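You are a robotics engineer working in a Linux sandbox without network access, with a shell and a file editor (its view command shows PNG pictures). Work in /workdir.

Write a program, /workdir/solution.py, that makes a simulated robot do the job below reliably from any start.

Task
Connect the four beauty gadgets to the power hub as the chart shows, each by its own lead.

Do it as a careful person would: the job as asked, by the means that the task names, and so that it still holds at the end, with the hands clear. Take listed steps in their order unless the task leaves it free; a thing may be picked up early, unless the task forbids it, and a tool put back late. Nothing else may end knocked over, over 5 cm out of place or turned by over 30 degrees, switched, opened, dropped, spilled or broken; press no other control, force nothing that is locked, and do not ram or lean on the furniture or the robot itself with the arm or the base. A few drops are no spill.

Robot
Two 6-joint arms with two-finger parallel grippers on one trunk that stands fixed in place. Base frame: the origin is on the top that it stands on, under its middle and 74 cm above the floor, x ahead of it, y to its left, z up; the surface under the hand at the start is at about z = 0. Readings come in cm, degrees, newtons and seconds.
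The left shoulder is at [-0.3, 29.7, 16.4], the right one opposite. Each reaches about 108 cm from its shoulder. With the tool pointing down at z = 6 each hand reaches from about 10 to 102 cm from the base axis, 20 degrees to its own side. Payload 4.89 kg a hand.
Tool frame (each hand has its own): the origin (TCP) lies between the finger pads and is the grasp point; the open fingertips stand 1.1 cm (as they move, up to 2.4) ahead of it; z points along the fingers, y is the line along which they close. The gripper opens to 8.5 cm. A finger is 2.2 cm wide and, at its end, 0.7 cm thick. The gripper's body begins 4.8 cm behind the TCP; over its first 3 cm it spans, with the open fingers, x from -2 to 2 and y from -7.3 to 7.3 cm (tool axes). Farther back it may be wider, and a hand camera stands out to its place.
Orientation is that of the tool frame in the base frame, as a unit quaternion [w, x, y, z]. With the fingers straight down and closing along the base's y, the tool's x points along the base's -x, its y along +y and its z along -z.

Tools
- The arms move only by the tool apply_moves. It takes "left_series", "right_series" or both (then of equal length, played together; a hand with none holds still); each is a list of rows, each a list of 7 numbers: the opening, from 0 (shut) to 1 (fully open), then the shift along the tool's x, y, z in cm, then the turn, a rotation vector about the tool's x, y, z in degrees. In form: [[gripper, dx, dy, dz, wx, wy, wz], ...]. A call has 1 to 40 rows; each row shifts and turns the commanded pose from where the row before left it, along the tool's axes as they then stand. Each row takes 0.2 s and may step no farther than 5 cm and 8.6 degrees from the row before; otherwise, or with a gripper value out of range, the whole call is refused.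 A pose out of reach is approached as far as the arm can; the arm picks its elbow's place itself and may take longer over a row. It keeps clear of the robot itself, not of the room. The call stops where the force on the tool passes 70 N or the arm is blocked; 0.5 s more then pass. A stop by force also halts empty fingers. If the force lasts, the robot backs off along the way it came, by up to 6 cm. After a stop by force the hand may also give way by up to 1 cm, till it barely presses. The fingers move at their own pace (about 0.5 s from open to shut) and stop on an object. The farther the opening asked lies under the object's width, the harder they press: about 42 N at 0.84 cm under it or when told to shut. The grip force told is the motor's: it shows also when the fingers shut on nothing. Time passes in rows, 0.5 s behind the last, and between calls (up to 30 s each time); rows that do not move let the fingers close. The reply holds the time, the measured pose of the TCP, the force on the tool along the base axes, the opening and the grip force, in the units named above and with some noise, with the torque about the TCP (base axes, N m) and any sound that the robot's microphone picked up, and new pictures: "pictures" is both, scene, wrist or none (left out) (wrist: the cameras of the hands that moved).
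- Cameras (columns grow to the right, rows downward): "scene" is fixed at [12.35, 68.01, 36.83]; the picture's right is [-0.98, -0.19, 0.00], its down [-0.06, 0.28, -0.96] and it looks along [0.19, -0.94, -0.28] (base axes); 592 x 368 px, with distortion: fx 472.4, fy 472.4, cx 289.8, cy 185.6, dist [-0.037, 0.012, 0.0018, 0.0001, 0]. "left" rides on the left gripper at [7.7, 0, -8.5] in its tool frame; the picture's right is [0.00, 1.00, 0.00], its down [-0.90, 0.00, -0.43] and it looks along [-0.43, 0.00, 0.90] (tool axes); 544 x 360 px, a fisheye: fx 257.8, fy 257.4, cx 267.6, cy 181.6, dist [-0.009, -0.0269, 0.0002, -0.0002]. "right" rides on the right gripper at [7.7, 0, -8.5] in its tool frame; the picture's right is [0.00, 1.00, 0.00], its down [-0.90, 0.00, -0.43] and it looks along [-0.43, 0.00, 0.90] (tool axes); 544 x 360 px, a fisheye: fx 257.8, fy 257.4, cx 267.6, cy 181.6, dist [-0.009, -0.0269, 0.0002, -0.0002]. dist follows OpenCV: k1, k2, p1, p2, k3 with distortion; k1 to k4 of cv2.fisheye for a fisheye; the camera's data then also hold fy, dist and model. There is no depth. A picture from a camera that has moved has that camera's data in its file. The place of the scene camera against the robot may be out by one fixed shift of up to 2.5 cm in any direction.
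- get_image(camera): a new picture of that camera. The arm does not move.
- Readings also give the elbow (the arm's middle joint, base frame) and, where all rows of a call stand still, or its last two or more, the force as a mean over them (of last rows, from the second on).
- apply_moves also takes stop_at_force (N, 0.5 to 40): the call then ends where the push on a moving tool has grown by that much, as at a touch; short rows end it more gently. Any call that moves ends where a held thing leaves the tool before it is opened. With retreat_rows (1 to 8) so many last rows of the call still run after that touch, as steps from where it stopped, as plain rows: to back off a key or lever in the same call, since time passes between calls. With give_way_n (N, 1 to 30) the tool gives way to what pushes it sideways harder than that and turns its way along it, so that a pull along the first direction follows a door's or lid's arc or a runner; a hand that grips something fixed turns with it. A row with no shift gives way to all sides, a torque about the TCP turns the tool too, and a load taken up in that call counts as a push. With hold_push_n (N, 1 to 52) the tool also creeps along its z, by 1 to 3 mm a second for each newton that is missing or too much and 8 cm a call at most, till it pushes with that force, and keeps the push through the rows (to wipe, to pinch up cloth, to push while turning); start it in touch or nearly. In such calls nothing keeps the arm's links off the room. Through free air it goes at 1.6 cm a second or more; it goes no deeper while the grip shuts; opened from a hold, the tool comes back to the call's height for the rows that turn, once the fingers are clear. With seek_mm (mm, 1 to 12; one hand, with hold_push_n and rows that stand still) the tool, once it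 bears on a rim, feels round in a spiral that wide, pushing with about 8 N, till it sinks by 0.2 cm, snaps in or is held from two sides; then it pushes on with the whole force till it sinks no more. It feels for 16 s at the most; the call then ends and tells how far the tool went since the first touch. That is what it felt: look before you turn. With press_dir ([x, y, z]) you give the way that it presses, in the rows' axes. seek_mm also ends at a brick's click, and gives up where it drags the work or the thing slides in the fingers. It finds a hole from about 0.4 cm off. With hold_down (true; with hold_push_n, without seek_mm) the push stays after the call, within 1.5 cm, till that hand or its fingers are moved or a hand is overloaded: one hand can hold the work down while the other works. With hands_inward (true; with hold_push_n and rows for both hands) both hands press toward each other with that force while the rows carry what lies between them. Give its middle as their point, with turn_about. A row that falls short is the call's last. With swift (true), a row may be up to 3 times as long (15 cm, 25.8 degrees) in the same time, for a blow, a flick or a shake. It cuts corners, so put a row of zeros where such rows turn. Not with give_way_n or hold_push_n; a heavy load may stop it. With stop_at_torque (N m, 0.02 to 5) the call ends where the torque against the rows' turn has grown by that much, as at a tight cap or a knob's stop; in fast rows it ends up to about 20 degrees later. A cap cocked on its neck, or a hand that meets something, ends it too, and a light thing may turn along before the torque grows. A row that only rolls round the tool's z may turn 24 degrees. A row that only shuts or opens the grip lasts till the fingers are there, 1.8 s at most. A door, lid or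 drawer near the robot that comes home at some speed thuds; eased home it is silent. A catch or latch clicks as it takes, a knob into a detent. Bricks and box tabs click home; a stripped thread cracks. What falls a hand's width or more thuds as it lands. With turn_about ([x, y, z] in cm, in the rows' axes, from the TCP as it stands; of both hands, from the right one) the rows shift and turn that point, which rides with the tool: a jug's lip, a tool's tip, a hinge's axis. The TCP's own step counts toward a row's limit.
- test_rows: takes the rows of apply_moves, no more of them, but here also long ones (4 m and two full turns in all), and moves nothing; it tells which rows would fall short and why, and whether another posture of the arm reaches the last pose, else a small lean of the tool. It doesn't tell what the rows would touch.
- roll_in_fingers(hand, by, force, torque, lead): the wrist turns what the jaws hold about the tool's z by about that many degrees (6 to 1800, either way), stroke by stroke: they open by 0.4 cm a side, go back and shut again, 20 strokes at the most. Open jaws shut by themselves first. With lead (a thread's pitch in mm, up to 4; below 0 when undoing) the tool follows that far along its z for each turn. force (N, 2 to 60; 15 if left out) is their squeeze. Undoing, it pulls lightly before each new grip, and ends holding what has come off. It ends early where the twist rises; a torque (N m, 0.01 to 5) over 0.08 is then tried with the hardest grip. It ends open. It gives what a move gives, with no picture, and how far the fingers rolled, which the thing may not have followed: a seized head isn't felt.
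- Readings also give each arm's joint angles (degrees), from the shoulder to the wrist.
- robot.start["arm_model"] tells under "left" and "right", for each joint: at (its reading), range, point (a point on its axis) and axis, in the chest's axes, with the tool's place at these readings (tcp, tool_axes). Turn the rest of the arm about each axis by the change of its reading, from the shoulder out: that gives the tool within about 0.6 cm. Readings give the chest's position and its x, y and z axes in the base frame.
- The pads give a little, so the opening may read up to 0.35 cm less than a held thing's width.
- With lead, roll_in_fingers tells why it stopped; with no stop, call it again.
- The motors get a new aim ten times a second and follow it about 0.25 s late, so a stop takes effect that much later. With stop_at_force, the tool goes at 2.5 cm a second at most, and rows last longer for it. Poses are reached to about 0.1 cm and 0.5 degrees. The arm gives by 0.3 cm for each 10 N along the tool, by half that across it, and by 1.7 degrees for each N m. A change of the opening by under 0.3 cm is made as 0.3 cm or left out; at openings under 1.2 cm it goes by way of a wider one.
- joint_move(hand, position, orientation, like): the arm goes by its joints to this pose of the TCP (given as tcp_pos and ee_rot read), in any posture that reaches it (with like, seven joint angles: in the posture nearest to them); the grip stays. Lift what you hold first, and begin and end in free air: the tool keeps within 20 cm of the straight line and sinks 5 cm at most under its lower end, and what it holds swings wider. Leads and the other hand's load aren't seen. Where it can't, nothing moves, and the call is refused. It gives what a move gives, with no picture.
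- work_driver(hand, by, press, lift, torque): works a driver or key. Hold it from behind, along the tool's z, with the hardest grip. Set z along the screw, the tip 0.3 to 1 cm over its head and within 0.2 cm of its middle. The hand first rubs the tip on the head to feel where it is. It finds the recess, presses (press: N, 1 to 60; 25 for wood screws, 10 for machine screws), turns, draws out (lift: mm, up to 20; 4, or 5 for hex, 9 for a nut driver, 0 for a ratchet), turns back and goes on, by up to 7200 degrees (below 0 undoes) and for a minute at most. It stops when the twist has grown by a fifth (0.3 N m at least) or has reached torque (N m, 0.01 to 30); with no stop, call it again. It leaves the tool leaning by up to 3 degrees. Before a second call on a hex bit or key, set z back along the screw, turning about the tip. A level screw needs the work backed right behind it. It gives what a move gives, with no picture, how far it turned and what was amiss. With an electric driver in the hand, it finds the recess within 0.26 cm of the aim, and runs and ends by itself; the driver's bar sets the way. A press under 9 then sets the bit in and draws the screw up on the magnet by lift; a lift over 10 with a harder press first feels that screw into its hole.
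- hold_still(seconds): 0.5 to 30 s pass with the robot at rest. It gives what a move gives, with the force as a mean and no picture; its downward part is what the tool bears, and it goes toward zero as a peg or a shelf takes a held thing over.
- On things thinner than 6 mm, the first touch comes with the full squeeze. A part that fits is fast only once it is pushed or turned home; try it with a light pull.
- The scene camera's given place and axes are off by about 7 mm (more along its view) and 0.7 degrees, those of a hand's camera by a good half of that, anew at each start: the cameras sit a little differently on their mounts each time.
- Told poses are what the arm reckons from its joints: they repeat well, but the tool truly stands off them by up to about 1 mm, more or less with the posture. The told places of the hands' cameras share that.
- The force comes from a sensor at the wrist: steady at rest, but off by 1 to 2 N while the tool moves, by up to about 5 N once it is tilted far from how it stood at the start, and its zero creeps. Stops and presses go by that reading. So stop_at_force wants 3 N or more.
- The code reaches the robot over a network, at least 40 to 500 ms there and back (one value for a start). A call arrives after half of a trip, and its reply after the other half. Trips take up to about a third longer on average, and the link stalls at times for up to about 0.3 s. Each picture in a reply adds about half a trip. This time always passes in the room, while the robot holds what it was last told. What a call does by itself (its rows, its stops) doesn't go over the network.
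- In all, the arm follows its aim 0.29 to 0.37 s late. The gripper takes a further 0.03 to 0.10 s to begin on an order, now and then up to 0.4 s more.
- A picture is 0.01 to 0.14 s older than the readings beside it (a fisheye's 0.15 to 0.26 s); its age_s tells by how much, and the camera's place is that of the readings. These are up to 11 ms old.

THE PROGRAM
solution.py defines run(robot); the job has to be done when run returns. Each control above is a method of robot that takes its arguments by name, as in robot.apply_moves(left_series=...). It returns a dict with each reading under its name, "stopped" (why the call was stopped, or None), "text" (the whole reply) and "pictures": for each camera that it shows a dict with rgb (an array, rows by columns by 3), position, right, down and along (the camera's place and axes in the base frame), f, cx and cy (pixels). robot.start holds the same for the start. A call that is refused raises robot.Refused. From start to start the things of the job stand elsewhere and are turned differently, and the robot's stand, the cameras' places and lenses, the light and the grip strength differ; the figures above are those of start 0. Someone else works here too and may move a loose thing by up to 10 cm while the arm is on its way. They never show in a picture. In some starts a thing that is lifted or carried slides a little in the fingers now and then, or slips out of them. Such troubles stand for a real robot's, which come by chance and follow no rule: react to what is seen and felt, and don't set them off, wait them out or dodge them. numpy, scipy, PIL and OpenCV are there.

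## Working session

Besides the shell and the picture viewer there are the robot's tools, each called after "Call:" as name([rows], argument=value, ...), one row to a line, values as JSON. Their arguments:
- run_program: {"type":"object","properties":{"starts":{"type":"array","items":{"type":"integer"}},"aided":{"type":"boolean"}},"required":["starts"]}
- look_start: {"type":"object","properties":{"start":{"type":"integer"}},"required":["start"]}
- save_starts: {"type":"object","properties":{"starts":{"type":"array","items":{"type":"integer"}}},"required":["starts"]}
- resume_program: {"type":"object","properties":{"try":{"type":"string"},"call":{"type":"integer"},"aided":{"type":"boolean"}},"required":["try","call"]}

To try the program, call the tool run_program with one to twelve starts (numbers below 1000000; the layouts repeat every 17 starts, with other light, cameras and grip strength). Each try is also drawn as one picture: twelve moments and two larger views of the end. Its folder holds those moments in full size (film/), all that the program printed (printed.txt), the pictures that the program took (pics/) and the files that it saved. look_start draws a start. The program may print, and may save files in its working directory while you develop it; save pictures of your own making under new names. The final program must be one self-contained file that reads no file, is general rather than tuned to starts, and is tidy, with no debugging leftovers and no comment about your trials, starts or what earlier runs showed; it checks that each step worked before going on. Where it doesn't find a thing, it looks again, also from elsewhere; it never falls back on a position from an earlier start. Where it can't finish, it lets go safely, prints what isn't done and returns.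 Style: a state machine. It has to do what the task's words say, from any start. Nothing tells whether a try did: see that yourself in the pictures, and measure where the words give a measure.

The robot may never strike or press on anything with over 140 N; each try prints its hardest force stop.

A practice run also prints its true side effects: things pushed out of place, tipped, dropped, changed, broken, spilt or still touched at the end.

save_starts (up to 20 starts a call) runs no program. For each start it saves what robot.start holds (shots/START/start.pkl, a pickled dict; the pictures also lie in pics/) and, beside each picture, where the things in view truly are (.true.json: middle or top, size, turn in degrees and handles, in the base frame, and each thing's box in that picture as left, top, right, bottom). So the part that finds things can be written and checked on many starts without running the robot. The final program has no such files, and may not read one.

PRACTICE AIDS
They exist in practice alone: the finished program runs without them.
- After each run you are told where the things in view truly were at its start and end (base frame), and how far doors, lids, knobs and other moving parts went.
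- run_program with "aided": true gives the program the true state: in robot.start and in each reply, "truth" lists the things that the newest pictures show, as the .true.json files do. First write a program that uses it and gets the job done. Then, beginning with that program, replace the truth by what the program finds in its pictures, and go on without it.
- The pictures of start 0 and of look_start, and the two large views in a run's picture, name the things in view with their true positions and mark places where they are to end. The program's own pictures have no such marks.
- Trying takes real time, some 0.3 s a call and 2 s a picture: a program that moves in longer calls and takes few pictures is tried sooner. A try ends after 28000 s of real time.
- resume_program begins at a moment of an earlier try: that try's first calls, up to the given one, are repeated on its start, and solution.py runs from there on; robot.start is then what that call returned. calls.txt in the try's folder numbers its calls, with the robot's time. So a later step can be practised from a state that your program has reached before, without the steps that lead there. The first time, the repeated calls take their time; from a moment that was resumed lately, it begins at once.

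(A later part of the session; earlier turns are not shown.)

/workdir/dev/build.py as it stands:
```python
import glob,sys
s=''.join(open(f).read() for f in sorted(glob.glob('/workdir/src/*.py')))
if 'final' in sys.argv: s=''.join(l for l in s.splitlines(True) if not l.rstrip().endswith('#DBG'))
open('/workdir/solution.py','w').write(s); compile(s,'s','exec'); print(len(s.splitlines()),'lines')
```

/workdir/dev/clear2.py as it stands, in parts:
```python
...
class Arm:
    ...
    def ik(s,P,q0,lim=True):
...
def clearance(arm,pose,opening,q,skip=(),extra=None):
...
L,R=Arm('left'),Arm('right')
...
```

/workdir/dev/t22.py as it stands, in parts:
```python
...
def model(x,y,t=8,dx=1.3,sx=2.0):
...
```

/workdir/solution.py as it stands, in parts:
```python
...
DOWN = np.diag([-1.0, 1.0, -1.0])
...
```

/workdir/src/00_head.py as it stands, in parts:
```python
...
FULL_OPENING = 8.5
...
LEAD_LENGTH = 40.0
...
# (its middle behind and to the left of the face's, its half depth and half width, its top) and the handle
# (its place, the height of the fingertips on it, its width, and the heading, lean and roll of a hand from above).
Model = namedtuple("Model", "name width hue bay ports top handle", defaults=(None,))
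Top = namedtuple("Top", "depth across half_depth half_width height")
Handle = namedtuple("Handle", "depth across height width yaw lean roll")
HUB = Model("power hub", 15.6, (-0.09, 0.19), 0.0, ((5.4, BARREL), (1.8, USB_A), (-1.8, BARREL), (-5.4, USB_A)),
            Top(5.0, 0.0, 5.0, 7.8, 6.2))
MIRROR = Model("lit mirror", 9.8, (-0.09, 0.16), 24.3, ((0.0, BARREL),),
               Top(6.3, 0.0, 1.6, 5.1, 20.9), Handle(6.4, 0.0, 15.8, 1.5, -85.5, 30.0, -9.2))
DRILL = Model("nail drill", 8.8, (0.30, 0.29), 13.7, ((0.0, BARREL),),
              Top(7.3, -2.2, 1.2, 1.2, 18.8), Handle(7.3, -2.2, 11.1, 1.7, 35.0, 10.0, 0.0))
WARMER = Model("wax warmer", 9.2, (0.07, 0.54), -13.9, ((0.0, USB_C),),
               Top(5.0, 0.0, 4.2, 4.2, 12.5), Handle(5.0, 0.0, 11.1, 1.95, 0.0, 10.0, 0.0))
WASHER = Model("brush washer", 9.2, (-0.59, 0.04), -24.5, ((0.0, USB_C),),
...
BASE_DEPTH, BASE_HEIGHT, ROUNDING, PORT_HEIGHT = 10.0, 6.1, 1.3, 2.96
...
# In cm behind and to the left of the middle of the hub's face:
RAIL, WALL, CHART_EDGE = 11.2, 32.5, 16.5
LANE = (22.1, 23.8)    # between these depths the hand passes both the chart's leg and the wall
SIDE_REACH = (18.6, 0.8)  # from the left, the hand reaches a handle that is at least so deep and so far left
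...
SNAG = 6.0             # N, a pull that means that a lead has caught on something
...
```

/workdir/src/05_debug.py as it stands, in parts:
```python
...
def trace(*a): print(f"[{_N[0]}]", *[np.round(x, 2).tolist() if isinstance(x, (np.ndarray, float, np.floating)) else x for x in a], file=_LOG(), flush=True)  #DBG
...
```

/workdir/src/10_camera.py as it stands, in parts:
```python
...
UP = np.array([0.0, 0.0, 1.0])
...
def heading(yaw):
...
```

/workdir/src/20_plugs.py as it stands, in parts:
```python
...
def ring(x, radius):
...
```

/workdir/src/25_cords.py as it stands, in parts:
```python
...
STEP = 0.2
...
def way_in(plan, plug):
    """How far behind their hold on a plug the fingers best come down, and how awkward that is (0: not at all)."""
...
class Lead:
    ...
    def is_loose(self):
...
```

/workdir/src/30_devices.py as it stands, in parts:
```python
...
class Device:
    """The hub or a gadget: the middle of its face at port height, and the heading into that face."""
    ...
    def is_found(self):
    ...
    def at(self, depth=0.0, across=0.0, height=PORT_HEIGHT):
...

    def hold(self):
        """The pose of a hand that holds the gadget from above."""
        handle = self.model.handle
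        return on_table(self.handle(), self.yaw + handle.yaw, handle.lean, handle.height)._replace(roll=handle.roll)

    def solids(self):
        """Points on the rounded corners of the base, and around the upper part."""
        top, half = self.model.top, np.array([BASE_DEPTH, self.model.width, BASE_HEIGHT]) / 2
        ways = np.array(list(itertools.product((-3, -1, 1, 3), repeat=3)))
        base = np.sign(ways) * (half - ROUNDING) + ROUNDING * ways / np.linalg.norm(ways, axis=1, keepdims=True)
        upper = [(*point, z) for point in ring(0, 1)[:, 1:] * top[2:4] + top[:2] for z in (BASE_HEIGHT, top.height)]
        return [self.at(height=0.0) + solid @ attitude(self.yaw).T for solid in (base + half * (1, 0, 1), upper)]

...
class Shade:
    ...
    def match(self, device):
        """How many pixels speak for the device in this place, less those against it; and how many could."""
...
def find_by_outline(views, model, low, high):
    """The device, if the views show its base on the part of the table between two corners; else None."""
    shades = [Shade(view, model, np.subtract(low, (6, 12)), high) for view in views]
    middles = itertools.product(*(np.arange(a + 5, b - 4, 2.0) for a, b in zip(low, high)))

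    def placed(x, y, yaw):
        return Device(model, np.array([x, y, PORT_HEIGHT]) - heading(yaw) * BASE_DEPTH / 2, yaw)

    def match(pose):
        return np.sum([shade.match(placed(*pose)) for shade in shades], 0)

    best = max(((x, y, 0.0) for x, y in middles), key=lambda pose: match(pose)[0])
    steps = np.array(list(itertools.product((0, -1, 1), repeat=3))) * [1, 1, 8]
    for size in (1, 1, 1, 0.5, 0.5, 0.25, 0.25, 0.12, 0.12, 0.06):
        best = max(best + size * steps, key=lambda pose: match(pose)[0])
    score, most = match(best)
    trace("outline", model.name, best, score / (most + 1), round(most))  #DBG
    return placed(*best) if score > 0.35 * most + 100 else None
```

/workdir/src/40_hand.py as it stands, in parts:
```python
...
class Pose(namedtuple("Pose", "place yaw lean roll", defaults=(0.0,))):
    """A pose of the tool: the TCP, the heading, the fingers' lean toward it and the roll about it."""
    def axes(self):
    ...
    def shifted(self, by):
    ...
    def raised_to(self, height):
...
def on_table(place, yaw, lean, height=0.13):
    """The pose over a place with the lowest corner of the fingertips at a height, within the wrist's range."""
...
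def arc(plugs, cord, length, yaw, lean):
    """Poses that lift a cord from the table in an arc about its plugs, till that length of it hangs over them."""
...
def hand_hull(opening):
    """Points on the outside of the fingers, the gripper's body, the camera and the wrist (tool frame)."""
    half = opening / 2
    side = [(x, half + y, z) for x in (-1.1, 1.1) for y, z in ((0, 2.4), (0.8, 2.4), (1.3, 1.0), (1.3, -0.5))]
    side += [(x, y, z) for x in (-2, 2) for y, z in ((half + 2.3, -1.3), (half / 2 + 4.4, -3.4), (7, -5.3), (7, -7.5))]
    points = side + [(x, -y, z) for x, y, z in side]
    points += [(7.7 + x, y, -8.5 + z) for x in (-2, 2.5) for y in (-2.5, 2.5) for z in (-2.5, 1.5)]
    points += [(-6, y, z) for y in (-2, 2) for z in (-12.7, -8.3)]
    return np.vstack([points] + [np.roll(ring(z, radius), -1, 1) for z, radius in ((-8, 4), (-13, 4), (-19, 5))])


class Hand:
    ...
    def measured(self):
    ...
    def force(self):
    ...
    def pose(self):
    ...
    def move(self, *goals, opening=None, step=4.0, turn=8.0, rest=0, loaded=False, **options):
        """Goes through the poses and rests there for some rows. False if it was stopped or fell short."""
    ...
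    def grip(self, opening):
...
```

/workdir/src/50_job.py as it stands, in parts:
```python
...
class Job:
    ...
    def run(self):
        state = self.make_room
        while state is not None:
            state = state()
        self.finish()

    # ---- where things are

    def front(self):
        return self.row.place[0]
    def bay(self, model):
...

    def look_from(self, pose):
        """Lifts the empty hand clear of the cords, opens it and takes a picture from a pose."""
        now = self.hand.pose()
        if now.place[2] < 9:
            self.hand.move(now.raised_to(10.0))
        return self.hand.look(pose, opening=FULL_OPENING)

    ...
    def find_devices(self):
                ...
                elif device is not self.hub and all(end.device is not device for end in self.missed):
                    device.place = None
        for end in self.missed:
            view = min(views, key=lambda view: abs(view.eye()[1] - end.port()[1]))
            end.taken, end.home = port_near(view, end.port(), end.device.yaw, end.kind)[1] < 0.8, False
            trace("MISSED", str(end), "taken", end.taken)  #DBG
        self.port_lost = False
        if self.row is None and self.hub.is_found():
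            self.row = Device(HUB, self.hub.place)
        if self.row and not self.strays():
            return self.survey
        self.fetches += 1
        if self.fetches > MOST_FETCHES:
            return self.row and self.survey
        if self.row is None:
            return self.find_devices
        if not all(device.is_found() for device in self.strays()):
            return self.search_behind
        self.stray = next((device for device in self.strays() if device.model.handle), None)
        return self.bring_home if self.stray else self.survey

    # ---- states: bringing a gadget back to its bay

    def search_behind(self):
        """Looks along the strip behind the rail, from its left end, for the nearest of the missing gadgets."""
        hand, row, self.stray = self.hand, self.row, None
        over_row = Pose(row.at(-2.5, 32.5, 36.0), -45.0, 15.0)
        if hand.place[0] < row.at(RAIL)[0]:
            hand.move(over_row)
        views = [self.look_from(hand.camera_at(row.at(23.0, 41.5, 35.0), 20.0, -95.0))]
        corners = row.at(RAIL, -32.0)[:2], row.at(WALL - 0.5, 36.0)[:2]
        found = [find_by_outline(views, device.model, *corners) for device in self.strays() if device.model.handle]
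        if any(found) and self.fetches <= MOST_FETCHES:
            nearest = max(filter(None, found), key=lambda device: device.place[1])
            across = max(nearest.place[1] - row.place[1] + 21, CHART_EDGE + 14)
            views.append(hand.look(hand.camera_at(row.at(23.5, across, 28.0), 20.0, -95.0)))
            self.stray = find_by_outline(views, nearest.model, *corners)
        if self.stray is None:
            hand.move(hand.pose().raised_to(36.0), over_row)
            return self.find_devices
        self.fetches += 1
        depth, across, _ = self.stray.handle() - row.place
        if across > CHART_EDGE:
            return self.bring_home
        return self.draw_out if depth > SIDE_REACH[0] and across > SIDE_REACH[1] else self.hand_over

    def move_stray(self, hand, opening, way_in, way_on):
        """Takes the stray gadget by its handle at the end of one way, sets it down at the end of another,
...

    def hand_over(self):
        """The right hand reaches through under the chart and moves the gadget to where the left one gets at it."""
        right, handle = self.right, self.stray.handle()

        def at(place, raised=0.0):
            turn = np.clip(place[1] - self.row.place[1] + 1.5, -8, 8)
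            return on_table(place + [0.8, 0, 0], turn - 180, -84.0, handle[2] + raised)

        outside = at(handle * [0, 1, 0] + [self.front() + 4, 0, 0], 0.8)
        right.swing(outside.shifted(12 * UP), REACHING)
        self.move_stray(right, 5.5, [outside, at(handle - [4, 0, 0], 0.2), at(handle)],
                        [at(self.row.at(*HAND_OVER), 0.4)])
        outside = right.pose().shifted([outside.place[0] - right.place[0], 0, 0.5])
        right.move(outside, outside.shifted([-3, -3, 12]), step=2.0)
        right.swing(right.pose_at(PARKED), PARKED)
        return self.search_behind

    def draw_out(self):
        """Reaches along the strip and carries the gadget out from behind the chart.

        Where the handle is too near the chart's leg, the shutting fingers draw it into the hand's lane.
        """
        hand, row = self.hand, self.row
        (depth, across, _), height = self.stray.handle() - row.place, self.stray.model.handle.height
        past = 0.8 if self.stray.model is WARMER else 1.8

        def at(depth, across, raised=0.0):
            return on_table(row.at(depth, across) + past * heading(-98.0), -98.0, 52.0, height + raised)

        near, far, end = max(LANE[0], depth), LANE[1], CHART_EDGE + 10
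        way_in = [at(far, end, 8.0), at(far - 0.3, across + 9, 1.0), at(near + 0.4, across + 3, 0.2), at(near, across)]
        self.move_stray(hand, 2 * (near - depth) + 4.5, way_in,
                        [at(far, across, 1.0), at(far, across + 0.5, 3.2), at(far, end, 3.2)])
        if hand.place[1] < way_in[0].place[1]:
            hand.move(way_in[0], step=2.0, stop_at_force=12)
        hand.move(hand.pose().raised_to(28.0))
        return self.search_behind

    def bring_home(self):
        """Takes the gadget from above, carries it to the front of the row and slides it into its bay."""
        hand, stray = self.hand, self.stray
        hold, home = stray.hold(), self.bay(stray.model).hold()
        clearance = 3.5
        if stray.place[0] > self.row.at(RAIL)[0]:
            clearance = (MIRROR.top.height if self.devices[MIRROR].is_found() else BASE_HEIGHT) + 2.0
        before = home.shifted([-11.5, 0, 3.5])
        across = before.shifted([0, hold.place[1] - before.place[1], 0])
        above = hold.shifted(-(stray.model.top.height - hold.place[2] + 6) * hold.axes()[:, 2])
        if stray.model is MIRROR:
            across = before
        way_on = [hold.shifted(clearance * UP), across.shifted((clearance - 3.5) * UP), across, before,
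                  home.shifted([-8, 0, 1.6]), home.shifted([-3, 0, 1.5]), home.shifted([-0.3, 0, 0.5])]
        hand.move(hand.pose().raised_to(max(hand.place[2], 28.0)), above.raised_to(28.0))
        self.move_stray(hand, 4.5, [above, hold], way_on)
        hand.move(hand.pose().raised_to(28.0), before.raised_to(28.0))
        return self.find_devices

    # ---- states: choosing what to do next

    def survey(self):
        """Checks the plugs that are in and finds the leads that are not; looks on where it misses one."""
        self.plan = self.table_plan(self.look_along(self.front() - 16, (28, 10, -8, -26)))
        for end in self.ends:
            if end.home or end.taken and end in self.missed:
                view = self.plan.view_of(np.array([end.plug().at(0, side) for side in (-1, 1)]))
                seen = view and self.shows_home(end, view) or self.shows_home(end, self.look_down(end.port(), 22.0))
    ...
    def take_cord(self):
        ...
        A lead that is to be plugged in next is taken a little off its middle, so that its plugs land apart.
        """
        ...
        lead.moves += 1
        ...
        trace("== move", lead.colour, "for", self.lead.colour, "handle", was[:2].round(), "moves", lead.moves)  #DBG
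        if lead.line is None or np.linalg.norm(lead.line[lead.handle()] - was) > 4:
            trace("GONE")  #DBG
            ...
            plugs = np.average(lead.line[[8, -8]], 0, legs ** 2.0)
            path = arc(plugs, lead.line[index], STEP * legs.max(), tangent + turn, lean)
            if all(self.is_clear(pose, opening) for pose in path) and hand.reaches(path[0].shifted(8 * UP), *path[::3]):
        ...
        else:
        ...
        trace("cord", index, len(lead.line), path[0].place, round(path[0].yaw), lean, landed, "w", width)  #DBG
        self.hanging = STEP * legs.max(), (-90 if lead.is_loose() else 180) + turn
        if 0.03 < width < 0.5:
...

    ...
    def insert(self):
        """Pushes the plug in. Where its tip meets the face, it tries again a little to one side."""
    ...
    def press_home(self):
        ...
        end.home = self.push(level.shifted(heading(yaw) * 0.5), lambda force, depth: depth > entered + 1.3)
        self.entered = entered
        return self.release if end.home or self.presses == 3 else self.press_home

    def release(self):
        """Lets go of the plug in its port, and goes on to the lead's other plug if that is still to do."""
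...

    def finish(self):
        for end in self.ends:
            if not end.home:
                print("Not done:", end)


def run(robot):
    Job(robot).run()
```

View /workdir/view/m.png

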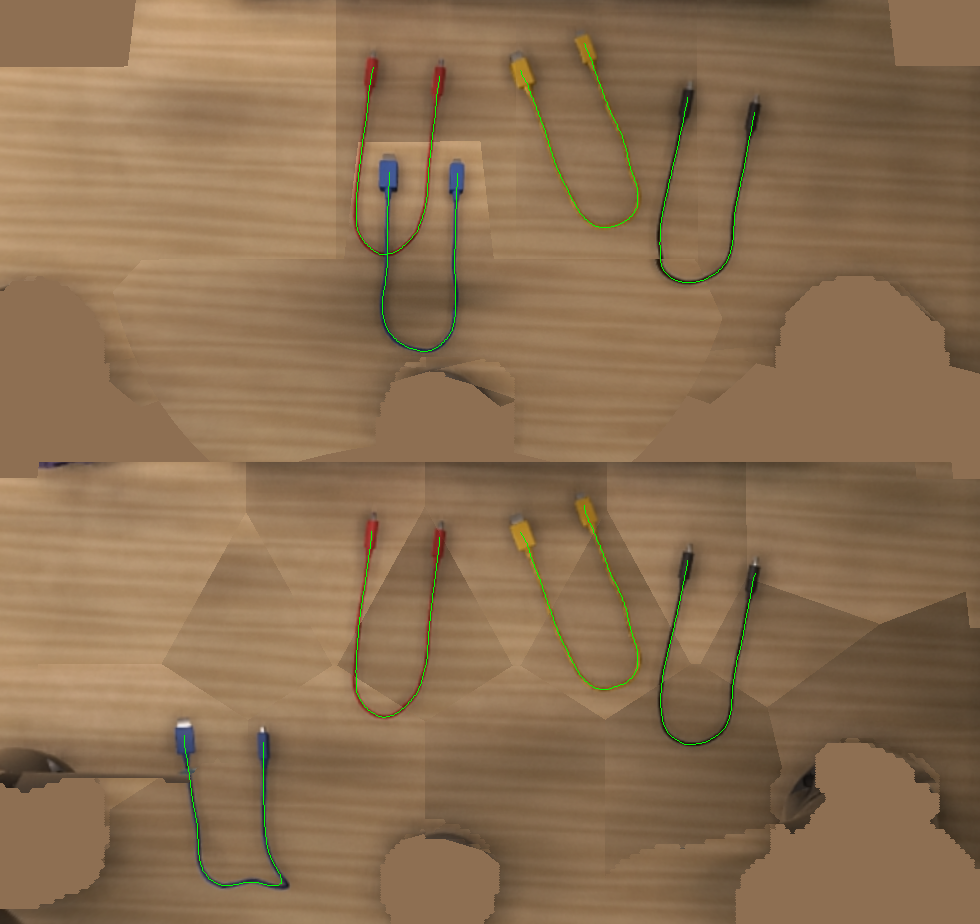

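```bash
cd /workdir && python3 - <<'E'
p='src/50_job.py'; s=open(p).read()
a=s.index("        self.fetches += 1\n        depth, across, _ = self.stray.handle()"); b=s.index("    def hand_over(self):")
s=s[:a]+'''        self.fetches += 1
        depth, across, _ = self.stray.handle() - row.place
        if self.top_lean() is not None or across > CHART_EDGE:
            return self.bring_home
        return self.draw_out if depth > SIDE_REACH[0] and across > SIDE_REACH[1] else self.hand_over

    def top_lean(self):
        """A lean with which the hand holds the stray gadget from above, off the chart and the wall; or None."""
        usual = self.stray.model.handle.lean
        return next((lean for lean in (usual, usual / 2, 0.0, -usual / 2) if self.has_room(self.stray.hold(lean))), None)

    def move_stray(self, hand, opening, way_in, way_on):
        """Takes the stray gadget by its handle at the end of one way, sets it down at the end of another,
        and draws the open fingers back from it. Where it meets something, it is carried back to be set down."""
        width, hold = self.stray.model.handle.width, way_in[-1]
        hand.move(way_in[0], opening=opening, step=3.0)
        if hand.move(*way_in[1:], step=1.0, rest=1, stop_at_force=8):
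            if abs(hand.grip(0.0) - width) < 0.4:
                trace("holding", self.stray.model.name, hold.place, hand.width(), hand.force())  #DBG
                hand.move(hold.shifted(0.4 * UP), step=0.2, rest=1, loaded=True)
                trace("  lifted", hand.width(), hand.force())  #DBG
                way = hand.path(way_on, 1.5, 8.0)
                if not hand.move(*way, loaded=True, stop_at_force=14) and hand.width() > width - 0.6:
                    back = way[int(np.argmin([np.linalg.norm(pose.place - hand.place) for pose in way]))::-1]
                    trace("  CARRY STOPPED", hand.measured()[0], hand.width(), hand.force())  #DBG
                    hand.move(*itertools.takewhile(lambda pose: pose.place[2] > hold.place[2] + 2, back),
                              rest=1, loaded=True, stop_at_force=20)
                trace("  there", hand.measured()[0], hand.width(), hand.force())  #DBG
                if hand.width() > width - 0.6:
                    hand.move(hand.pose().raised_to(hold.place[2]), step=0.4, rest=1, stop_at_force=20)
                trace("  down", hand.measured()[0], hand.width(), hand.force())  #DBG
            else: trace("BAD HOLD", hand.width())  #DBG
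            hand.grip(width + 1.6)
        hand.move(hand.pose().shifted(-7 * hand.axes[:, 2]), step=1.5, stop_at_force=12)

'''+s[b:]
s=s.replace('''        near, far, end = max(LANE[0], depth), LANE[1], CHART_EDGE + 10
''','''        near, far, end = np.clip(depth, *LANE), LANE[1], PAST_CHART
''').replace("self.move_stray(hand, 2 * (near - depth) + 4.5, way_in,","self.move_stray(hand, 2 * abs(near - depth) + 4.5, way_in,")
a=s.index("    def bring_home(self):"); b=s.index("    # ---- states: choosing")
s=s[:a]+'''    def bring_home(self):
        """Takes the gadget from above, carries it past the chart to the front of the row and slides it into its bay."""
        hand, stray, lean = self.hand, self.stray, self.top_lean()

        def past_chart(pose):
            depth, across, _ = pose.place - self.row.place
            return pose.shifted([0, max(0.0, PAST_CHART - across) * (depth > RAIL), 0])

        if lean is not None:
            hold, home = stray.hold(lean), self.bay(stray.model).hold(lean)
            above = hold.shifted(-(stray.model.top.height - hold.place[2] + 6) * hold.axes()[:, 2])
            out, before = past_chart(hold.shifted(3.5 * UP)), home.shifted([-11.5, 0, 3.5])
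            across = before.shifted([0, out.place[1] - before.place[1], 0])
            over = (MIRROR.top.height if self.devices[MIRROR].is_found() else BASE_HEIGHT) + 2 - 3.5
            over *= UP * (stray.place[0] > self.row.at(BASE_DEPTH / 2)[0])
            way_on = [hold.shifted(1.5 * UP), out, out.shifted(over), across.shifted(over), across, before,
                      home.shifted([-8, 0, 1.6]), home.shifted([-3, 0, 1.5]), home.shifted([-0.3, 0, 0.5])]
            hand.move(hand.pose().raised_to(max(hand.place[2], 28.0)), past_chart(above).raised_to(28.0))
            self.move_stray(hand, 4.5, [past_chart(above), above, hold], way_on)
        out = past_chart(hand.pose())
        high = out.raised_to(max(out.place[2], 28.0))
        hand.move(out, high, Pose(np.array([self.front() - 8, *high.place[1:]]), 0.0, 10.0), step=3.0)
        return self.find_devices

'''+s[b:]
s=s.replace('''    def look_from(self, pose):''','''    def has_room(self, pose):
        """Whether the hand and the wrist keep off the wall, and wholly on one side of the chart."""
        depth, across, height = (pose.place + hand_hull(4.5) @ pose.axes().T - self.row.at(height=0.0)).T
        behind = (depth - CHART_DEPTH - CHART_SLOPE * height)[across < CHART_EDGE + 1]
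        return depth.max() < WALL - 1 and (np.all(behind > 2) or np.all(behind < -1))

    def look_from(self, pose):''')
s=s.replace("if lead.line is None or np.linalg.norm(lead.line[lead.handle()] - was) > 4:","if lead.line is None or np.linalg.norm(lead.line - was, axis=1).min() > 1.5:")
s=s.replace('''            path = arc(plugs, lead.line[index], STEP * legs.max(), tangent + turn, lean)''','''            length = STEP * legs.max() + lead.is_loose() * (LEAD_LENGTH - STEP * len(lead.line)) / 2
            path = arc(plugs, lead.line[index], length, tangent + turn, lean)''').replace("self.hanging = STEP * legs.max(), (","self.hanging = length, (")
open(p,'w').write(s)
p='src/30_devices.py'; s=open(p).read()
s=s.replace('''    def hold(self):
        """The pose of a hand that holds the gadget from above."""
        handle = self.model.handle
        return on_table(self.handle(), self.yaw + handle.yaw, handle.lean, handle.height)._replace(roll=handle.roll)''','''    def hold(self, lean):
        """The pose of a hand that holds the gadget from above."""
        handle = self.model.handle
        return on_table(self.handle(), self.yaw + handle.yaw, lean, handle.height)._replace(roll=handle.roll)''')
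s=s.replace('''    best = max(((x, y, 0.0) for x, y in middles), key=lambda pose: match(pose)[0])
''','''    best = max(((x, y, 0.0) for x, y in middles), key=lambda pose: match(pose)[0])
''')
open(p,'w').write(s)
p='src/00_head.py'; s=open(p).read()
s=s.replace("RAIL, WALL, CHART_EDGE = 11.2, 32.5, 16.5\n","RAIL, WALL, CHART_EDGE, PAST_CHART = 11.2, 32.5, 16.5, 26.5\nCHART_DEPTH, CHART_SLOPE = 8.4, 0.265  # the chart leans back, in a plane that meets the table at this depth\n")
open(p,'w').write(s)
p='src/40_hand.py'; s=open(p).read()
s=s.replace("for z, radius in ((-8, 4), (-13, 4), (-19, 5))])","for z, radius in ((-8, 4), (-13, 4), (-19, 5), (-27, 6))])")
open(p,'w').write(s)
E
cat > dev/t32.py <<'E'
import sys; sys.path.insert(0,'/workdir/dev')
from clear2 import *
class J(Job):
    def __init__(s): s.row=Device(HUB,np.array([42.5,-8.5,2.96]))
j=J()
for m,x,y,yaw in [(MIRROR,59.8,11.4,1),(MIRROR,59.8,11.6,-1.5),(MIRROR,59.6,11.2,3),(MIRROR,63.4,9.8,-38),(MIRROR,63.4,12,-20),(MIRROR,64,18,-10),(MIRROR,64,18,20),(MIRROR,65.5,18,0),(DRILL,63.4,19.4,8),(DRILL,64,20,-30),(DRILL,64,20,40),(DRILL,59.5,-4,0),(DRILL,62,14,0),(WARMER,66.2,18.1,0),(WARMER,66.8,18.1,30),(WARMER,66.8,18.1,-30),(WARMER,66.2,12,0),(WARMER,66.4,0,0),(WARMER,60,-13,0),(WARMER,36,-22,0),(WARMER,45,-22,0),(DRILL,45,5,0),(MIRROR,45,16,0)]:
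    j.stray=Device(m,np.array([x,y,2.96])-5*heading(yaw),yaw); lean=j.top_lean()
    r=None
    if lean is not None:
        P=j.stray.hold(lean); q=L.ik(P,L.AT); r=q is not None and clearance(L,P,4.5,q,('mirror','drill','wax'))
    print(m.name,x,y,yaw,lean,r)
E
python3 dev/t32.py
```

```text
lit mirror 59.8 11.4 1 30.0 (2.9, 'board', [-1.0, -3.0, 2.0])
lit mirror 59.8 11.6 -1.5 30.0 (3.1, 'board', [-1.0, -3.0, 2.0])
lit mirror 59.6 11.2 3 30.0 (2.6, 'board', [-1.0, -3.0, 2.0])
lit mirror 63.4 9.8 -38 None None
lit mirror 63.4 12 -20 None None
lit mirror 64 18 -10 None None
lit mirror 64 18 20 30.0 (3.5, 'wall', [-2.0, 7.0, -6.0])
lit mirror 65.5 18 0 None None
nail drill 63.4 19.4 8 5.0 (1.5, 'board', [10.0, -2.0, -12.0])
nail drill 64 20 -30 10.0 (4.4, 'board', 'arm5')
nail drill 64 20 40 None None
nail drill 59.5 -4 0 None None
nail drill 62 14 0 None None
wax warmer 66.2 18.1 0 10.0 (4.7, 'wall', [-6.0, -2.0, -8.0])
wax warmer 66.8 18.1 30 10.0 (2.6, 'board', [10.0, -2.0, -12.0])
wax warmer 66.8 18.1 -30 10.0 (3.5, 'wall', [-6.0, 2.0, -8.0])
wax warmer 66.2 12 0 None None
wax warmer 66.4 0 0 None None
wax warmer 60 -13 0 None None
wax warmer 36 -22 0 10.0 (7.7, 'washer', [-2.0, -5.0, -2.0])
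wax warmer 45 -22 0 10.0 (2.5, 'washer', [-2.0, -5.0, -2.0])
nail drill 45 5 0 10.0 (4.1, 'board', [-2.0, -5.0, -3.0])
lit mirror 45 16 0 30.0 (6.4, 'pyj', [10.0, 2.0, -8.0])
```

```bash
cd /workdir && python3 - <<'E'
p='src/50_job.py'; s=open(p).read()
a=s.index("        if self.top_lean() is not None or across"); b=s.index("    def move_stray(self")
s=s[:a]+'''        if self.top_holds() or across > PAST_CHART + 2:
            return self.bring_home
        in_reach = across > CHART_EDGE or depth > SIDE_REACH[0] and across > SIDE_REACH[1]
        return self.draw_out if in_reach else self.hand_over

    def top_holds(self):
        """The hand's poses on the stray gadget from above, where it is and in its bay; None if there is no room."""
        pairs = zip(self.stray.top_holds(), self.bay(self.stray.model).top_holds())
        return next((pair for pair in pairs if all(map(self.has_room, pair))), None)

'''+s[b:]
s=s.replace("hand, stray, lean = self.hand, self.stray, self.top_lean()","hand, stray, holds = self.hand, self.stray, self.top_holds()")
s=s.replace('''        if lean is not None:
            hold, home = stray.hold(lean), self.bay(stray.model).hold(lean)
''','''        if holds:
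            hold, home = holds
''')
s=s.replace("        near, far, end = np.clip(depth, *LANE), LANE[1], PAST_CHART\n","        near, far, end = np.clip(depth, LANE[0] * (across < CHART_EDGE), LANE[1]), LANE[1], PAST_CHART\n")
s=s.replace("way_in = [at(far, end, 8.0), at(far - 0.3,","way_in = [at(far, max(end, across + 9), 8.0), at(far - 0.3,")
open(p,'w').write(s)
p='src/30_devices.py'; s=open(p).read()
a=s.index("    def hold(self, lean):"); b=s.index("    def solids(self):")
s=s[:a]+'''    def top_holds(self):
        """Poses of a hand that holds the gadget from above, the best first."""
        handle = self.model.handle
        for share, yaw in itertools.product((1.0, 0.5, 0.0, -0.5), handle.yaws):
            pose = on_table(self.handle(), self.yaw + yaw, share * handle.lean, handle.height)
            yield pose._replace(roll=handle.roll)

'''+s[b:]
open(p,'w').write(s)
p='src/00_head.py'; s=open(p).read()
s=s.replace('"depth across height width yaw lean roll"','"depth across height width yaws lean roll"').replace("1.5, -85.5, 30.0, -9.2)","1.5, (-85.5,), 30.0, -9.2)").replace("1.7, 35.0, 10.0, 0.0)","1.7, (35.0, 22.0, -30.0), 10.0, 0.0)").replace("1.95, 0.0, 10.0, 0.0)","1.95, (0.0, -25.0, 25.0), 10.0, 0.0)").replace("and the heading, lean and roll of a hand","and the headings, lean and roll of a hand")
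open(p,'w').write(s)
p='src/40_hand.py'; s=open(p).read()
s=s.replace("    return np.vstack([points] + [np.roll(ring(z, radius), -1, 1) for z, radius in ((-8, 4), (-13, 4), (-19, 5), (-27, 6))])","    wrist = [np.roll(ring(z, radius), -1, 1) for z, radius in ((-8, 4), (-13, 4), (-19, 5), (-30, 4.3))]\n    return np.vstack([points] + wrist)")
open(p,'w').write(s)
p='dev/t32.py'; s=open(p).read()
s=s[:s.index("    j.stray=")]+'''    j.stray=Device(m,np.array([x,y,2.96])-5*heading(yaw),yaw); hs=j.top_holds()
    r=[]
    for i,P in enumerate(hs or ()):
        q=L.ik(P,L.AT); r.append((round(P.yaw),round(P.lean),q is not None and clearance(L,P,4.5,q,('mirror','drill','wax') if i==0 else ({MIRROR:'mirror',DRILL:'drill',WARMER:'wax'}[m],))[:2]))
    print(m.name,x,y,yaw,r)
'''
open(p,'w').write(s)
E
python3 dev/t32.py
```

```text
lit mirror 59.8 11.4 1 [(-84, 30, (2.9, 'board')), (-86, 30, (6.4, 'pyj'))]
lit mirror 59.8 11.6 -1.5 [(-87, 30, (3.1, 'board')), (-86, 30, (6.4, 'pyj'))]
lit mirror 59.6 11.2 3 [(-82, 30, (2.6, 'board')), (-86, 30, (6.4, 'pyj'))]
lit mirror 63.4 9.8 -38 []
lit mirror 63.4 12 -20 []
lit mirror 64 18 -10 []
lit mirror 64 18 20 [(-66, 30, (3.5, 'wall')), (-86, 30, (6.4, 'pyj'))]
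lit mirror 65.5 18 0 []
nail drill 63.4 19.4 8 [(30, 10, (2.1, 'board')), (22, 10, (2.2, 'mirror'))]
nail drill 64 20 -30 [(5, 10, (4.4, 'board')), (35, 10, (1.7, 'board'))]
nail drill 64 20 40 [(62, 10, (1.6, 'wall')), (22, 10, (2.2, 'mirror'))]
nail drill 59.5 -4 0 []
nail drill 62 14 0 []
wax warmer 66.2 18.1 0 [(0, 10, (4.7, 'wall')), (0, 10, (1.9, 'washer'))]
wax warmer 66.8 18.1 30 [(30, 10, (2.6, 'board')), (0, 10, (1.9, 'washer'))]
wax warmer 66.8 18.1 -30 [(-30, 10, (3.5, 'wall')), (0, 10, (1.9, 'washer'))]
wax warmer 66.2 12 0 [(-25, 10, (1.8, 'board')), (-25, 10, (2.1, 'washer'))]
wax warmer 66.4 0 0 []
wax warmer 60 -13 0 []
wax warmer 36 -22 0 [(0, 10, (7.7, 'washer')), (0, 10, (1.9, 'washer'))]
wax warmer 45 -22 0 [(0, 10, (2.5, 'washer')), (0, 10, (1.9, 'washer'))]
nail drill 45 5 0 [(35, 10, (4.1, 'board')), (35, 10, (1.7, 'board'))]
lit mirror 45 16 0 [(-86, 30, (6.4, 'pyj')), (-86, 30, (6.4, 'pyj'))]
```

```bash
cd /workdir && python3 - <<'E'
p='src/50_job.py'; s=open(p).read()
s=s.replace('''        state = self.make_room
        while state is not None:
            state = state()
        self.finish()
''','''        state = self.make_room
        try:
            while state is not None:
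                state = state()
        except self.robot.Refused as refusal:
            print("The robot refused a move:", refusal)
        self.finish()
''')
s=s.replace('''    def finish(self):
        for end in self.ends:''','''    def finish(self):
        """Sets down what the hand may still hold, leaves it open and clear, and tells what is not done."""
        hand = self.hand
        if hand.opening == 0:
            hand.move(hand.pose().raised_to(3.0), step=1.0, stop_at_force=SNAG)
            hand.grip(hand.width() + 1.0)
        hand.move(hand.pose().raised_to(max(hand.place[2], 22.0)))
        hand.grip(FULL_OPENING)
        for end in self.ends:''')
s=s.replace('''            self.row = Device(HUB, self.hub.place)
''','''            self.row = Device(HUB, np.median([device.place - [0, model.bay, 0]
                                              for model, device in self.devices.items() if device.is_found()], 0))
''')
s=s.replace('''        self.entered = entered
        return self.release if''','''        self.entered = entered
        if end.home:
            end.device.place = end.device.at(max(0.0, entered - kind.tip + 0.2))
        return self.release if''')
s=s.replace("out, before = past_chart(hold.shifted(3.5 * UP)), home.shifted([-11.5, 0, 3.5])","out, before = past_chart(hold.shifted(4 * UP)), home.shifted([-11.5, 0, 4])").replace("else BASE_HEIGHT) + 2 - 3.5","else BASE_HEIGHT) - 2")
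open(p,'w').write(s)
p='src/00_head.py'; s=open(p).read()
s=s.replace("(35.0, 22.0, -30.0)","(24.0, 35.0, -30.0)")
open(p,'w').write(s)
E
python3 dev/build.py; grep -c leant runs/019_start2/log.txt runs/019_start4/log.txt; grep "^\[1[0-9]\] \(power\|lit\|nail\|wax\|brush\)" runs/019_start2/log.txt; grep "^\[2[0-9]\] \(power\|lit\|nail\|wax\|brush\)" runs/019_start4/log.txt;  grep -c "" runs/019_start2/log.txt; grep "PRESS\|PUT DOWN\|MISSED\|GONE\|NO HOLD\|DROPPED\|NOT LAND\|== move" runs/019_start2/log.txt | cut -c1-100
```

```text
1645 lines
runs/019_start2/log.txt:0
runs/019_start4/log.txt:0
[13] power hub ([42.29, -8.53, 2.96], -0.2, 1.96)
[13] lit mirror ([42.27, 15.75, 2.96], -0.4, 1.84)
[13] nail drill ([40.15, 4.44, 2.96], -5.9, 1.94)
[13] wax warmer ([42.25, -22.37, 2.96], -0.5, 1.86)
[13] brush washer ([42.27, -33.05, 2.96], -0.2, 1.95)
[22] power hub ([42.42, -8.58, 2.96], -0.2, 1.97)
[22] lit mirror ([42.4, 15.71, 2.96], -0.1, 1.8)
[22] nail drill ([42.38, 5.14, 2.96], -0.5, 1.93)
[22] wax warmer ([42.02, -22.43, 2.96], -0.3, 1.84)
[22] brush washer ([42.44, -33.11, 2.96], 0.5, 1.94)
138
[18] == move blue for red handle [12.0, 9.0] moves 1
[23] == move red for red handle [23.0, 4.0] moves 1
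[44] PRESS HOME 0.82 fit 0.9 yaw -0.15 droop 1.97 [0.83, 0.01, -0.03]
[45] PRESS HOME 0.82 fit 0.87 yaw -0.8 droop 0.39 [0.95, 0.0, -0.06]
[50] == move black for yellow handle [18.0, -34.0] moves 1
[55] == move yellow for yellow handle [19.0, -16.0] moves 1
[73] PUT DOWN [27.15, -2.0, 2.92] on edge False
[88] PRESS HOME 1.26 fit 0.71 yaw 3.77 droop 0.45 [1.26, 0.57, 0.01]
[89] PRESS HOME 1.26 fit 0.15 yaw -2.06 droop -11.59 [1.25, 0.06, -0.08]
[94] NO HOLD
[95] == move black for black handle [22.0, 10.0] moves 2
[105] PUT DOWN [27.15, -1.0, 2.92] on edge False
[124] == move blue for blue handle [9.0, 21.0] moves 2
```

Call:
run_program(starts=[12,11,0,8])

```text
start 12: the program ran to its end; ended at 916 s after 348 calls; force stops 0; side effects: none; picture: runs/020_start12/film.png
truly, at the start (base frame, cm): red lead middle [26.4, 2.4, 0.2]; red plug middle [36.9, -0.9, 0.6], turned -90.0 degrees; red plug middle [36.9, 5.9, 0.6], turned -90.0 degrees; blue lead middle [19.0, 15.3, 0.2]; blue plug middle [30.0, 16.2, 0.5], turned -103.0 degrees; blue plug middle [28.3, 9.6, 0.5], turned -103.0 degrees; black lead middle [27.0, -29.6, 0.2]; black plug middle [38.0, -30.6, 0.6], turned -77.0 degrees; black plug middle [36.5, -24.0, 0.6], turned -77.0 degrees; yellow lead middle [22.8, -13.3, 0.2]; yellow plug middle [33.3, -9.7, 0.5], turned -89.0 degrees; yellow plug middle [33.3, -16.5, 0.5], turned -89.0 degrees; nail drill middle [47.5, 5.2, 9.4], turned -90.0 degrees; power hub middle [47.5, -8.5, 3.1], turned -90.0 degrees; lit mirror middle [59.8, 11.6, 10.5], turned -91.0 degrees; wax warmer middle [59.8, -13.6, 6.3], turned -93.0 degrees
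truly, at the end (base frame, cm): red lead middle [31.8, 6.5, 1.4]; red plug middle [41.3, -3.1, 3.0], turned -91.0 degrees; red plug middle [41.2, 16.1, 2.9], turned -89.0 degrees; blue lead middle [32.2, -14.0, 2.3]; blue plug middle [41.2, -6.7, 3.0], turned -90.0 degrees; blue plug middle [41.1, -22.4, 2.9], turned -90.0 degrees; black lead middle [31.4, -2.5, 1.3]; black plug middle [41.3, -10.3, 3.0], turned -90.0 degrees; black plug middle [41.3, 5.2, 3.0], turned -90.0 degrees; yellow lead middle [31.8, -23.4, 1.5]; yellow plug middle [41.2, -13.9, 3.0], turned -90.0 degrees; yellow plug middle [41.1, -33.0, 3.0], turned -90.0 degrees; lit mirror middle [47.6, 16.1, 10.5], turned -90.0 degrees; nail drill middle [47.6, 5.2, 9.4], turned -90.0 degrees; purple pyjama top middle [52.8, 34.8, 4.4], its own corners (two of the hem, then the upper outer ends) [[62.2, 35.6, 0.4], [51.8, 32.9, 0.2], [60.9, 47.6, 1.2], [59.7, 28.8, 0.1]], the middle of its top edge [41.8, 37.9, 0.4], 12% lying open; power hub middle [47.6, -8.5, 3.1], turned -90.0 degrees

start 11: the program ran to its end; ended at 739 s after 338 calls; force stops 0; side effects: none; picture: runs/020_start11/film.png
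truly, at the start (base frame, cm): red lead middle [19.3, -3.0, 0.2]; red plug middle [27.4, -10.6, 0.6], turned -115.0 degrees; red plug middle [30.2, -4.4, 0.6], turned -115.0 degrees; blue lead middle [7.5, -9.8, 0.2]; blue plug middle [16.5, -3.4, 0.5], turned -74.0 degrees; blue plug middle [18.4, -10.0, 0.5], turned -73.0 degrees; black lead middle [21.8, -29.1, 0.3]; black plug middle [29.2, -37.2, 0.6], turned -120.0 degrees; black plug middle [32.7, -31.3, 0.6], turned -120.0 degrees; yellow lead middle [16.5, -26.2, 0.3]; yellow plug middle [24.0, -18.1, 0.5], turned -61.0 degrees; yellow plug middle [27.2, -24.1, 0.5], turned -62.0 degrees; nail drill middle [42.5, -4.8, 9.4], turned -90.0 degrees; lit mirror middle [42.5, 5.8, 10.5], turned -90.0 degrees; power hub middle [42.5, -18.5, 3.1], turned -90.0 degrees; brush washer middle [41.7, -43.2, 7.1], turned -88.0 degrees
truly, at the end (base frame, cm): red lead middle [26.8, -3.7, 1.4]; red plug middle [36.3, -13.1, 3.0], turned -91.0 degrees; red plug middle [36.3, 5.8, 3.0], turned -90.0 degrees; blue lead middle [26.4, -25.0, 1.6]; blue plug middle [36.3, -16.7, 3.0], turned -90.0 degrees; blue plug middle [36.1, -32.4, 3.0], turned -90.0 degrees; black lead middle [26.4, -12.4, 1.3]; black plug middle [36.3, -20.3, 3.0], turned -91.0 degrees; yellow lead middle [26.8, -33.6, 1.4]; yellow plug middle [36.3, -23.9, 3.0], turned -90.0 degrees; yellow plug middle [36.0, -43.2, 3.0], turned -89.0 degrees; lit mirror middle [42.6, 5.8, 10.5], turned -90.0 degrees; nail drill middle [42.6, -4.8, 9.4], turned -90.0 degrees; purple pyjama top middle [47.8, 24.8, 4.4], its own corners (two of the hem, then the upper outer ends) [[57.2, 25.6, 0.4], [46.8, 22.9, 0.2], [55.9, 37.6, 1.2], [54.7, 18.8, 0.1]], the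 middle of its top edge [36.8, 27.9, 0.4], 12% lying open; power hub middle [42.6, -18.5, 3.1], turned -90.0 degrees

start 0: the program ran to its end; ended at 585 s after 241 calls; force stops 0; side effects: none; picture: runs/020_start0/film.png
truly, at the start (base frame, cm): red lead middle [20.2, -3.4, 0.2]; red plug middle [31.1, -5.7, 0.6], turned -84.0 degrees; red plug middle [30.3, 1.1, 0.6], turned -84.0 degrees; blue lead middle [21.2, 10.3, 0.2]; blue plug middle [30.6, 16.0, 0.5], turned -77.0 degrees; blue plug middle [32.0, 9.4, 0.5], turned -77.0 degrees; black lead middle [21.9, -31.9, 0.2]; black plug middle [32.9, -31.5, 0.6], turned -70.0 degrees; black plug middle [30.6, -25.1, 0.6], turned -70.0 degrees; yellow lead middle [22.6, -18.0, 0.2]; yellow plug middle [32.8, -13.7, 0.5], turned -85.0 degrees; yellow plug middle [33.2, -20.5, 0.5], turned -85.0 degrees; brush washer middle [47.5, -33.0, 7.1], turned -90.0 degrees; nail drill middle [47.5, 5.2, 9.4], turned -90.0 degrees; lit mirror middle [47.5, 15.8, 10.5], turned -90.0 degrees; wax warmer middle [47.5, -22.4, 6.3], turned -90.0 degrees
truly, at the end (base frame, cm): red lead middle [31.7, 6.3, 1.4]; red plug middle [41.2, -3.0, 3.0], turned -90.0 degrees; red plug middle [41.2, 15.8, 2.9], turned -90.0 degrees; blue lead middle [31.7, -14.3, 2.3]; blue plug middle [41.2, -6.7, 3.0], turned -90.0 degrees; blue plug middle [41.1, -22.4, 3.0], turned -91.0 degrees; black lead middle [31.3, -2.8, 1.5]; black plug middle [41.3, -10.2, 3.0], turned -90.0 degrees; black plug middle [41.3, 5.2, 3.0], turned -90.0 degrees; yellow lead middle [31.8, -23.4, 1.5]; yellow plug middle [41.2, -13.9, 3.0], turned -90.0 degrees; yellow plug middle [41.1, -33.0, 3.0], turned -90.0 degrees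; lit mirror middle [47.6, 15.8, 10.5], turned -90.0 degrees; nail drill middle [47.6, 5.2, 9.4], turned -90.0 degrees; purple pyjama top middle [52.8, 34.8, 4.4], its own corners (two of the hem, then the upper outer ends) [[62.2, 35.6, 0.4], [51.8, 32.9, 0.2], [60.9, 47.6, 1.2], [59.7, 28.8, 0.1]], the middle of its top edge [41.8, 37.9, 0.4], 12% lying open; power hub middle [47.6, -8.4, 3.1], turned -90.0 degrees

start 8: the program ran to its end; ended at 639 s after 277 calls; force stops 0; side effects: none; picture: runs/020_start8/film.png
truly, at the start (base frame, cm): red lead middle [24.0, 4.9, 0.2]; red plug middle [34.0, 0.1, 0.6], turned -97.0 degrees; red plug middle [34.9, 6.9, 0.6], turned -97.0 degrees; blue lead middle [13.9, 2.0, 0.3]; blue plug middle [24.5, 5.2, 0.5], turned -92.0 degrees; blue plug middle [24.2, -1.6, 0.5], turned -91.0 degrees; black lead middle [20.8, -25.9, 0.2]; black plug middle [30.5, -31.3, 0.6], turned -101.0 degrees; black plug middle [31.8, -24.6, 0.6], turned -101.0 degrees; yellow lead middle [26.2, -15.2, 0.2]; yellow plug middle [34.8, -8.3, 0.5], turned -69.0 degrees; yellow plug middle [37.1, -14.7, 0.5], turned -69.0 degrees; nail drill middle [47.5, 5.2, 9.4], turned -90.0 degrees; lit mirror middle [47.5, 15.8, 10.5], turned -90.0 degrees; brush washer middle [47.5, -33.0, 7.1], turned -90.0 degrees; power hub middle [47.5, -8.5, 3.1], turned -90.0 degrees
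truly, at the end (base frame, cm): red lead middle [31.7, 6.3, 1.4]; red plug middle [41.3, -3.1, 3.0], turned -90.0 degrees; red plug middle [41.3, 15.8, 3.0], turned -90.0 degrees; blue lead middle [31.3, -14.2, 1.6]; blue plug middle [41.1, -6.7, 3.0], turned -90.0 degrees; blue plug middle [41.1, -22.4, 3.0], turned -90.0 degrees; black lead middle [31.4, -2.5, 1.3]; black plug middle [41.2, -10.3, 3.0], turned -91.0 degrees; black plug middle [41.3, 5.2, 3.0], turned -90.0 degrees; yellow lead middle [31.8, -23.3, 1.5]; yellow plug middle [41.2, -13.9, 3.0], turned -90.0 degrees; yellow plug middle [41.1, -33.0, 3.0], turned -91.0 degrees; lit mirror middle [47.6, 15.8, 10.5], turned -90.0 degrees; nail drill middle [47.6, 5.2, 9.4], turned -90.0 degrees; purple pyjama top middle [52.8, 34.7, 4.4], its own corners (two of the hem, then the upper outer ends) [[62.2, 35.5, 0.4], [51.8, 32.9, 0.2], [60.9, 47.6, 1.2], [59.7, 28.8, 0.1]], the middle of its top edge [41.8, 37.9, 0.4], 12% lying open; power hub middle [47.6, -8.5, 3.1], turned -90.0 degrees
```

```bash
cd /workdir && cp solution.py dev/solution_020.py; cat > dev/odd.sh <<'E'
#!/bin/bash
# odd.sh run : the irregular lines of each log
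for d in /workdir/runs/$1*; do echo "--- $(basename $d) moves $(grep -c '== move' $d/log.txt) pokes $(grep -c 'push [1-9]' $d/log.txt) press $(grep -c 'PRESS' $d/log.txt)"
grep "PUT DOWN\|MISSED\|GONE\|NO HOLD\|NO LAND\|DROPPED\|NOT LAND\|BAD\|CARRY\|seated\|leant\|left the tool\|passed its\|blocked\|heard\|other arm" $d/log.txt | sed 's/, /,/g' | cut -c1-${W:-130} | head -${2:-8}; done
E
chmod +x dev/odd.sh; dev/odd.sh 020; grep "holding\|there\|down\|\] lit\|\] wax" runs/020_start12/log.txt | cut -c1-120; grep -A3 "grasp.*black" runs/020_start11/log.txt | cut -c1-150
```

```text
--- 020_start0 moves 3 pokes 0 press 0
--- 020_start11 moves 4 pokes 2 press 0
[72] call 5 (left hand): the arm was blocked (arm near the other arm); the comma ["left joints allow a turn about the tool's z of:
--- 020_start12 moves 4 pokes 0 press 0
[15] call 4 (left hand): the held thing left the tool; the commanded pose is now ["left joints allow a turn about the tool's z of:
[17] call 3 (left hand): the held thing left the tool; the commanded pose is now ["left joints allow a turn about the tool's z of:
--- 020_start8 moves 4 pokes 0 press 0
[6] lit mirror None
[6] wax warmer None
[8] holding lit mirror [61.19, 12.59, 18.43] 1.28 [0.88, 2.37, 1.23]
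[8]   there [48.46, 17.02, 18.9] 1.28 [-0.6, 0.2, -9.5]
[8]   down [48.58, 17.12, 18.84] 1.28 [1.8, 2.8, 2.4]
[11] lit mirror ([41.96, 16.05, 2.96], 0.2, 1.77)
[11] wax warmer None
[13] holding wax warmer [58.39, -13.42, 12.44] 1.96 [-0.83, -1.68, -1.17]
[13]   there [60.77, -6.18, 12.68] 1.96 [-0.2, 0.0, -12.1]
[13]   down [60.81, -6.21, 12.35] 1.96 [0.2, 0.9, -10.4]
[15] holding wax warmer [64.65, -5.12, 13.44] 1.84 [-6.61, 7.26, 14.39]
[15]   there [66.46, -4.64, 16.43] 0.0 [-0.6, 0.4, 1.6]
[15]   down [66.46, -4.64, 16.43] 0.0 [-0.6, 0.4, 1.6]
[17] holding wax warmer [64.65, -5.12, 13.44] 1.8 [-5.94, 7.74, 15.59]
[17]   there [66.12, -4.91, 14.87] 0.0 [0.3, 1.1, 1.8]
[17]   down [66.12, -4.91, 14.87] 0.0 [0.3, 1.1, 1.8]
[19] holding wax warmer [64.65, -4.99, 13.44] 1.96 [-5.9, 6.1, 11.48]
[19]   there [66.5, 19.06, 16.61] 1.92 [-0.2, 0.2, -9.3]
[19]   down [66.52, 19.12, 14.26] 1.92 [-1.1, -0.4, -5.3]
[21] holding wax warmer [63.31, 17.37, 13.65] 1.96 [-0.23, 1.96, 0.56]
[21]   there [46.75, -22.51, 14.17] 2.0 [-2.1, 0.8, -8.8]
[21]   down [46.71, -22.48, 14.15] 2.0 [-4.6, 3.3, -0.5]
[24] lit mirror ([42.0, 16.05, 2.96], 0.0, 1.83)
[24] wax warmer ([41.73, -22.34, 2.96], -0.4, 1.82)
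[62] grasp True width 1.15 raised 0.06 the black lead in port 3 of the power hub
[63] align w 1.15 mid 0.01 tip -0.0 pitch -0.2 fit 0.86 port [37.61, -20.24] [-0.01, -0.04] 0.91
[63]   push 0 0.10/8 0.13/16 0.44/16 0.57/22 [0.01, 0.05] [1.0, 2.0]
[64] align w 1.15 mid -0.01 tip -0.03 pitch -0.65 fit 0.81 port [36.82, -20.15] [-0.79, 0.09] 0.88
--
[66] grasp True width 1.15 raised -0.02 the black lead in the nail drill
[67] align w 1.15 mid -0.0 tip -0.01 pitch -0.16 fit 0.91 port [37.51, -4.74] [0.0, -0.05] 0.98
[67]   push 0 0.23/4 0.43/9 0.66/11 0.98/13! 1.11/16! [-0.01, 0.04] [1.0, 2.0]
[70] call  ['left hand out of reach, approached as far as the arm can: row 4 (row 4: joint 3 at its end (1 is at the should', "left joints allow a tur
```

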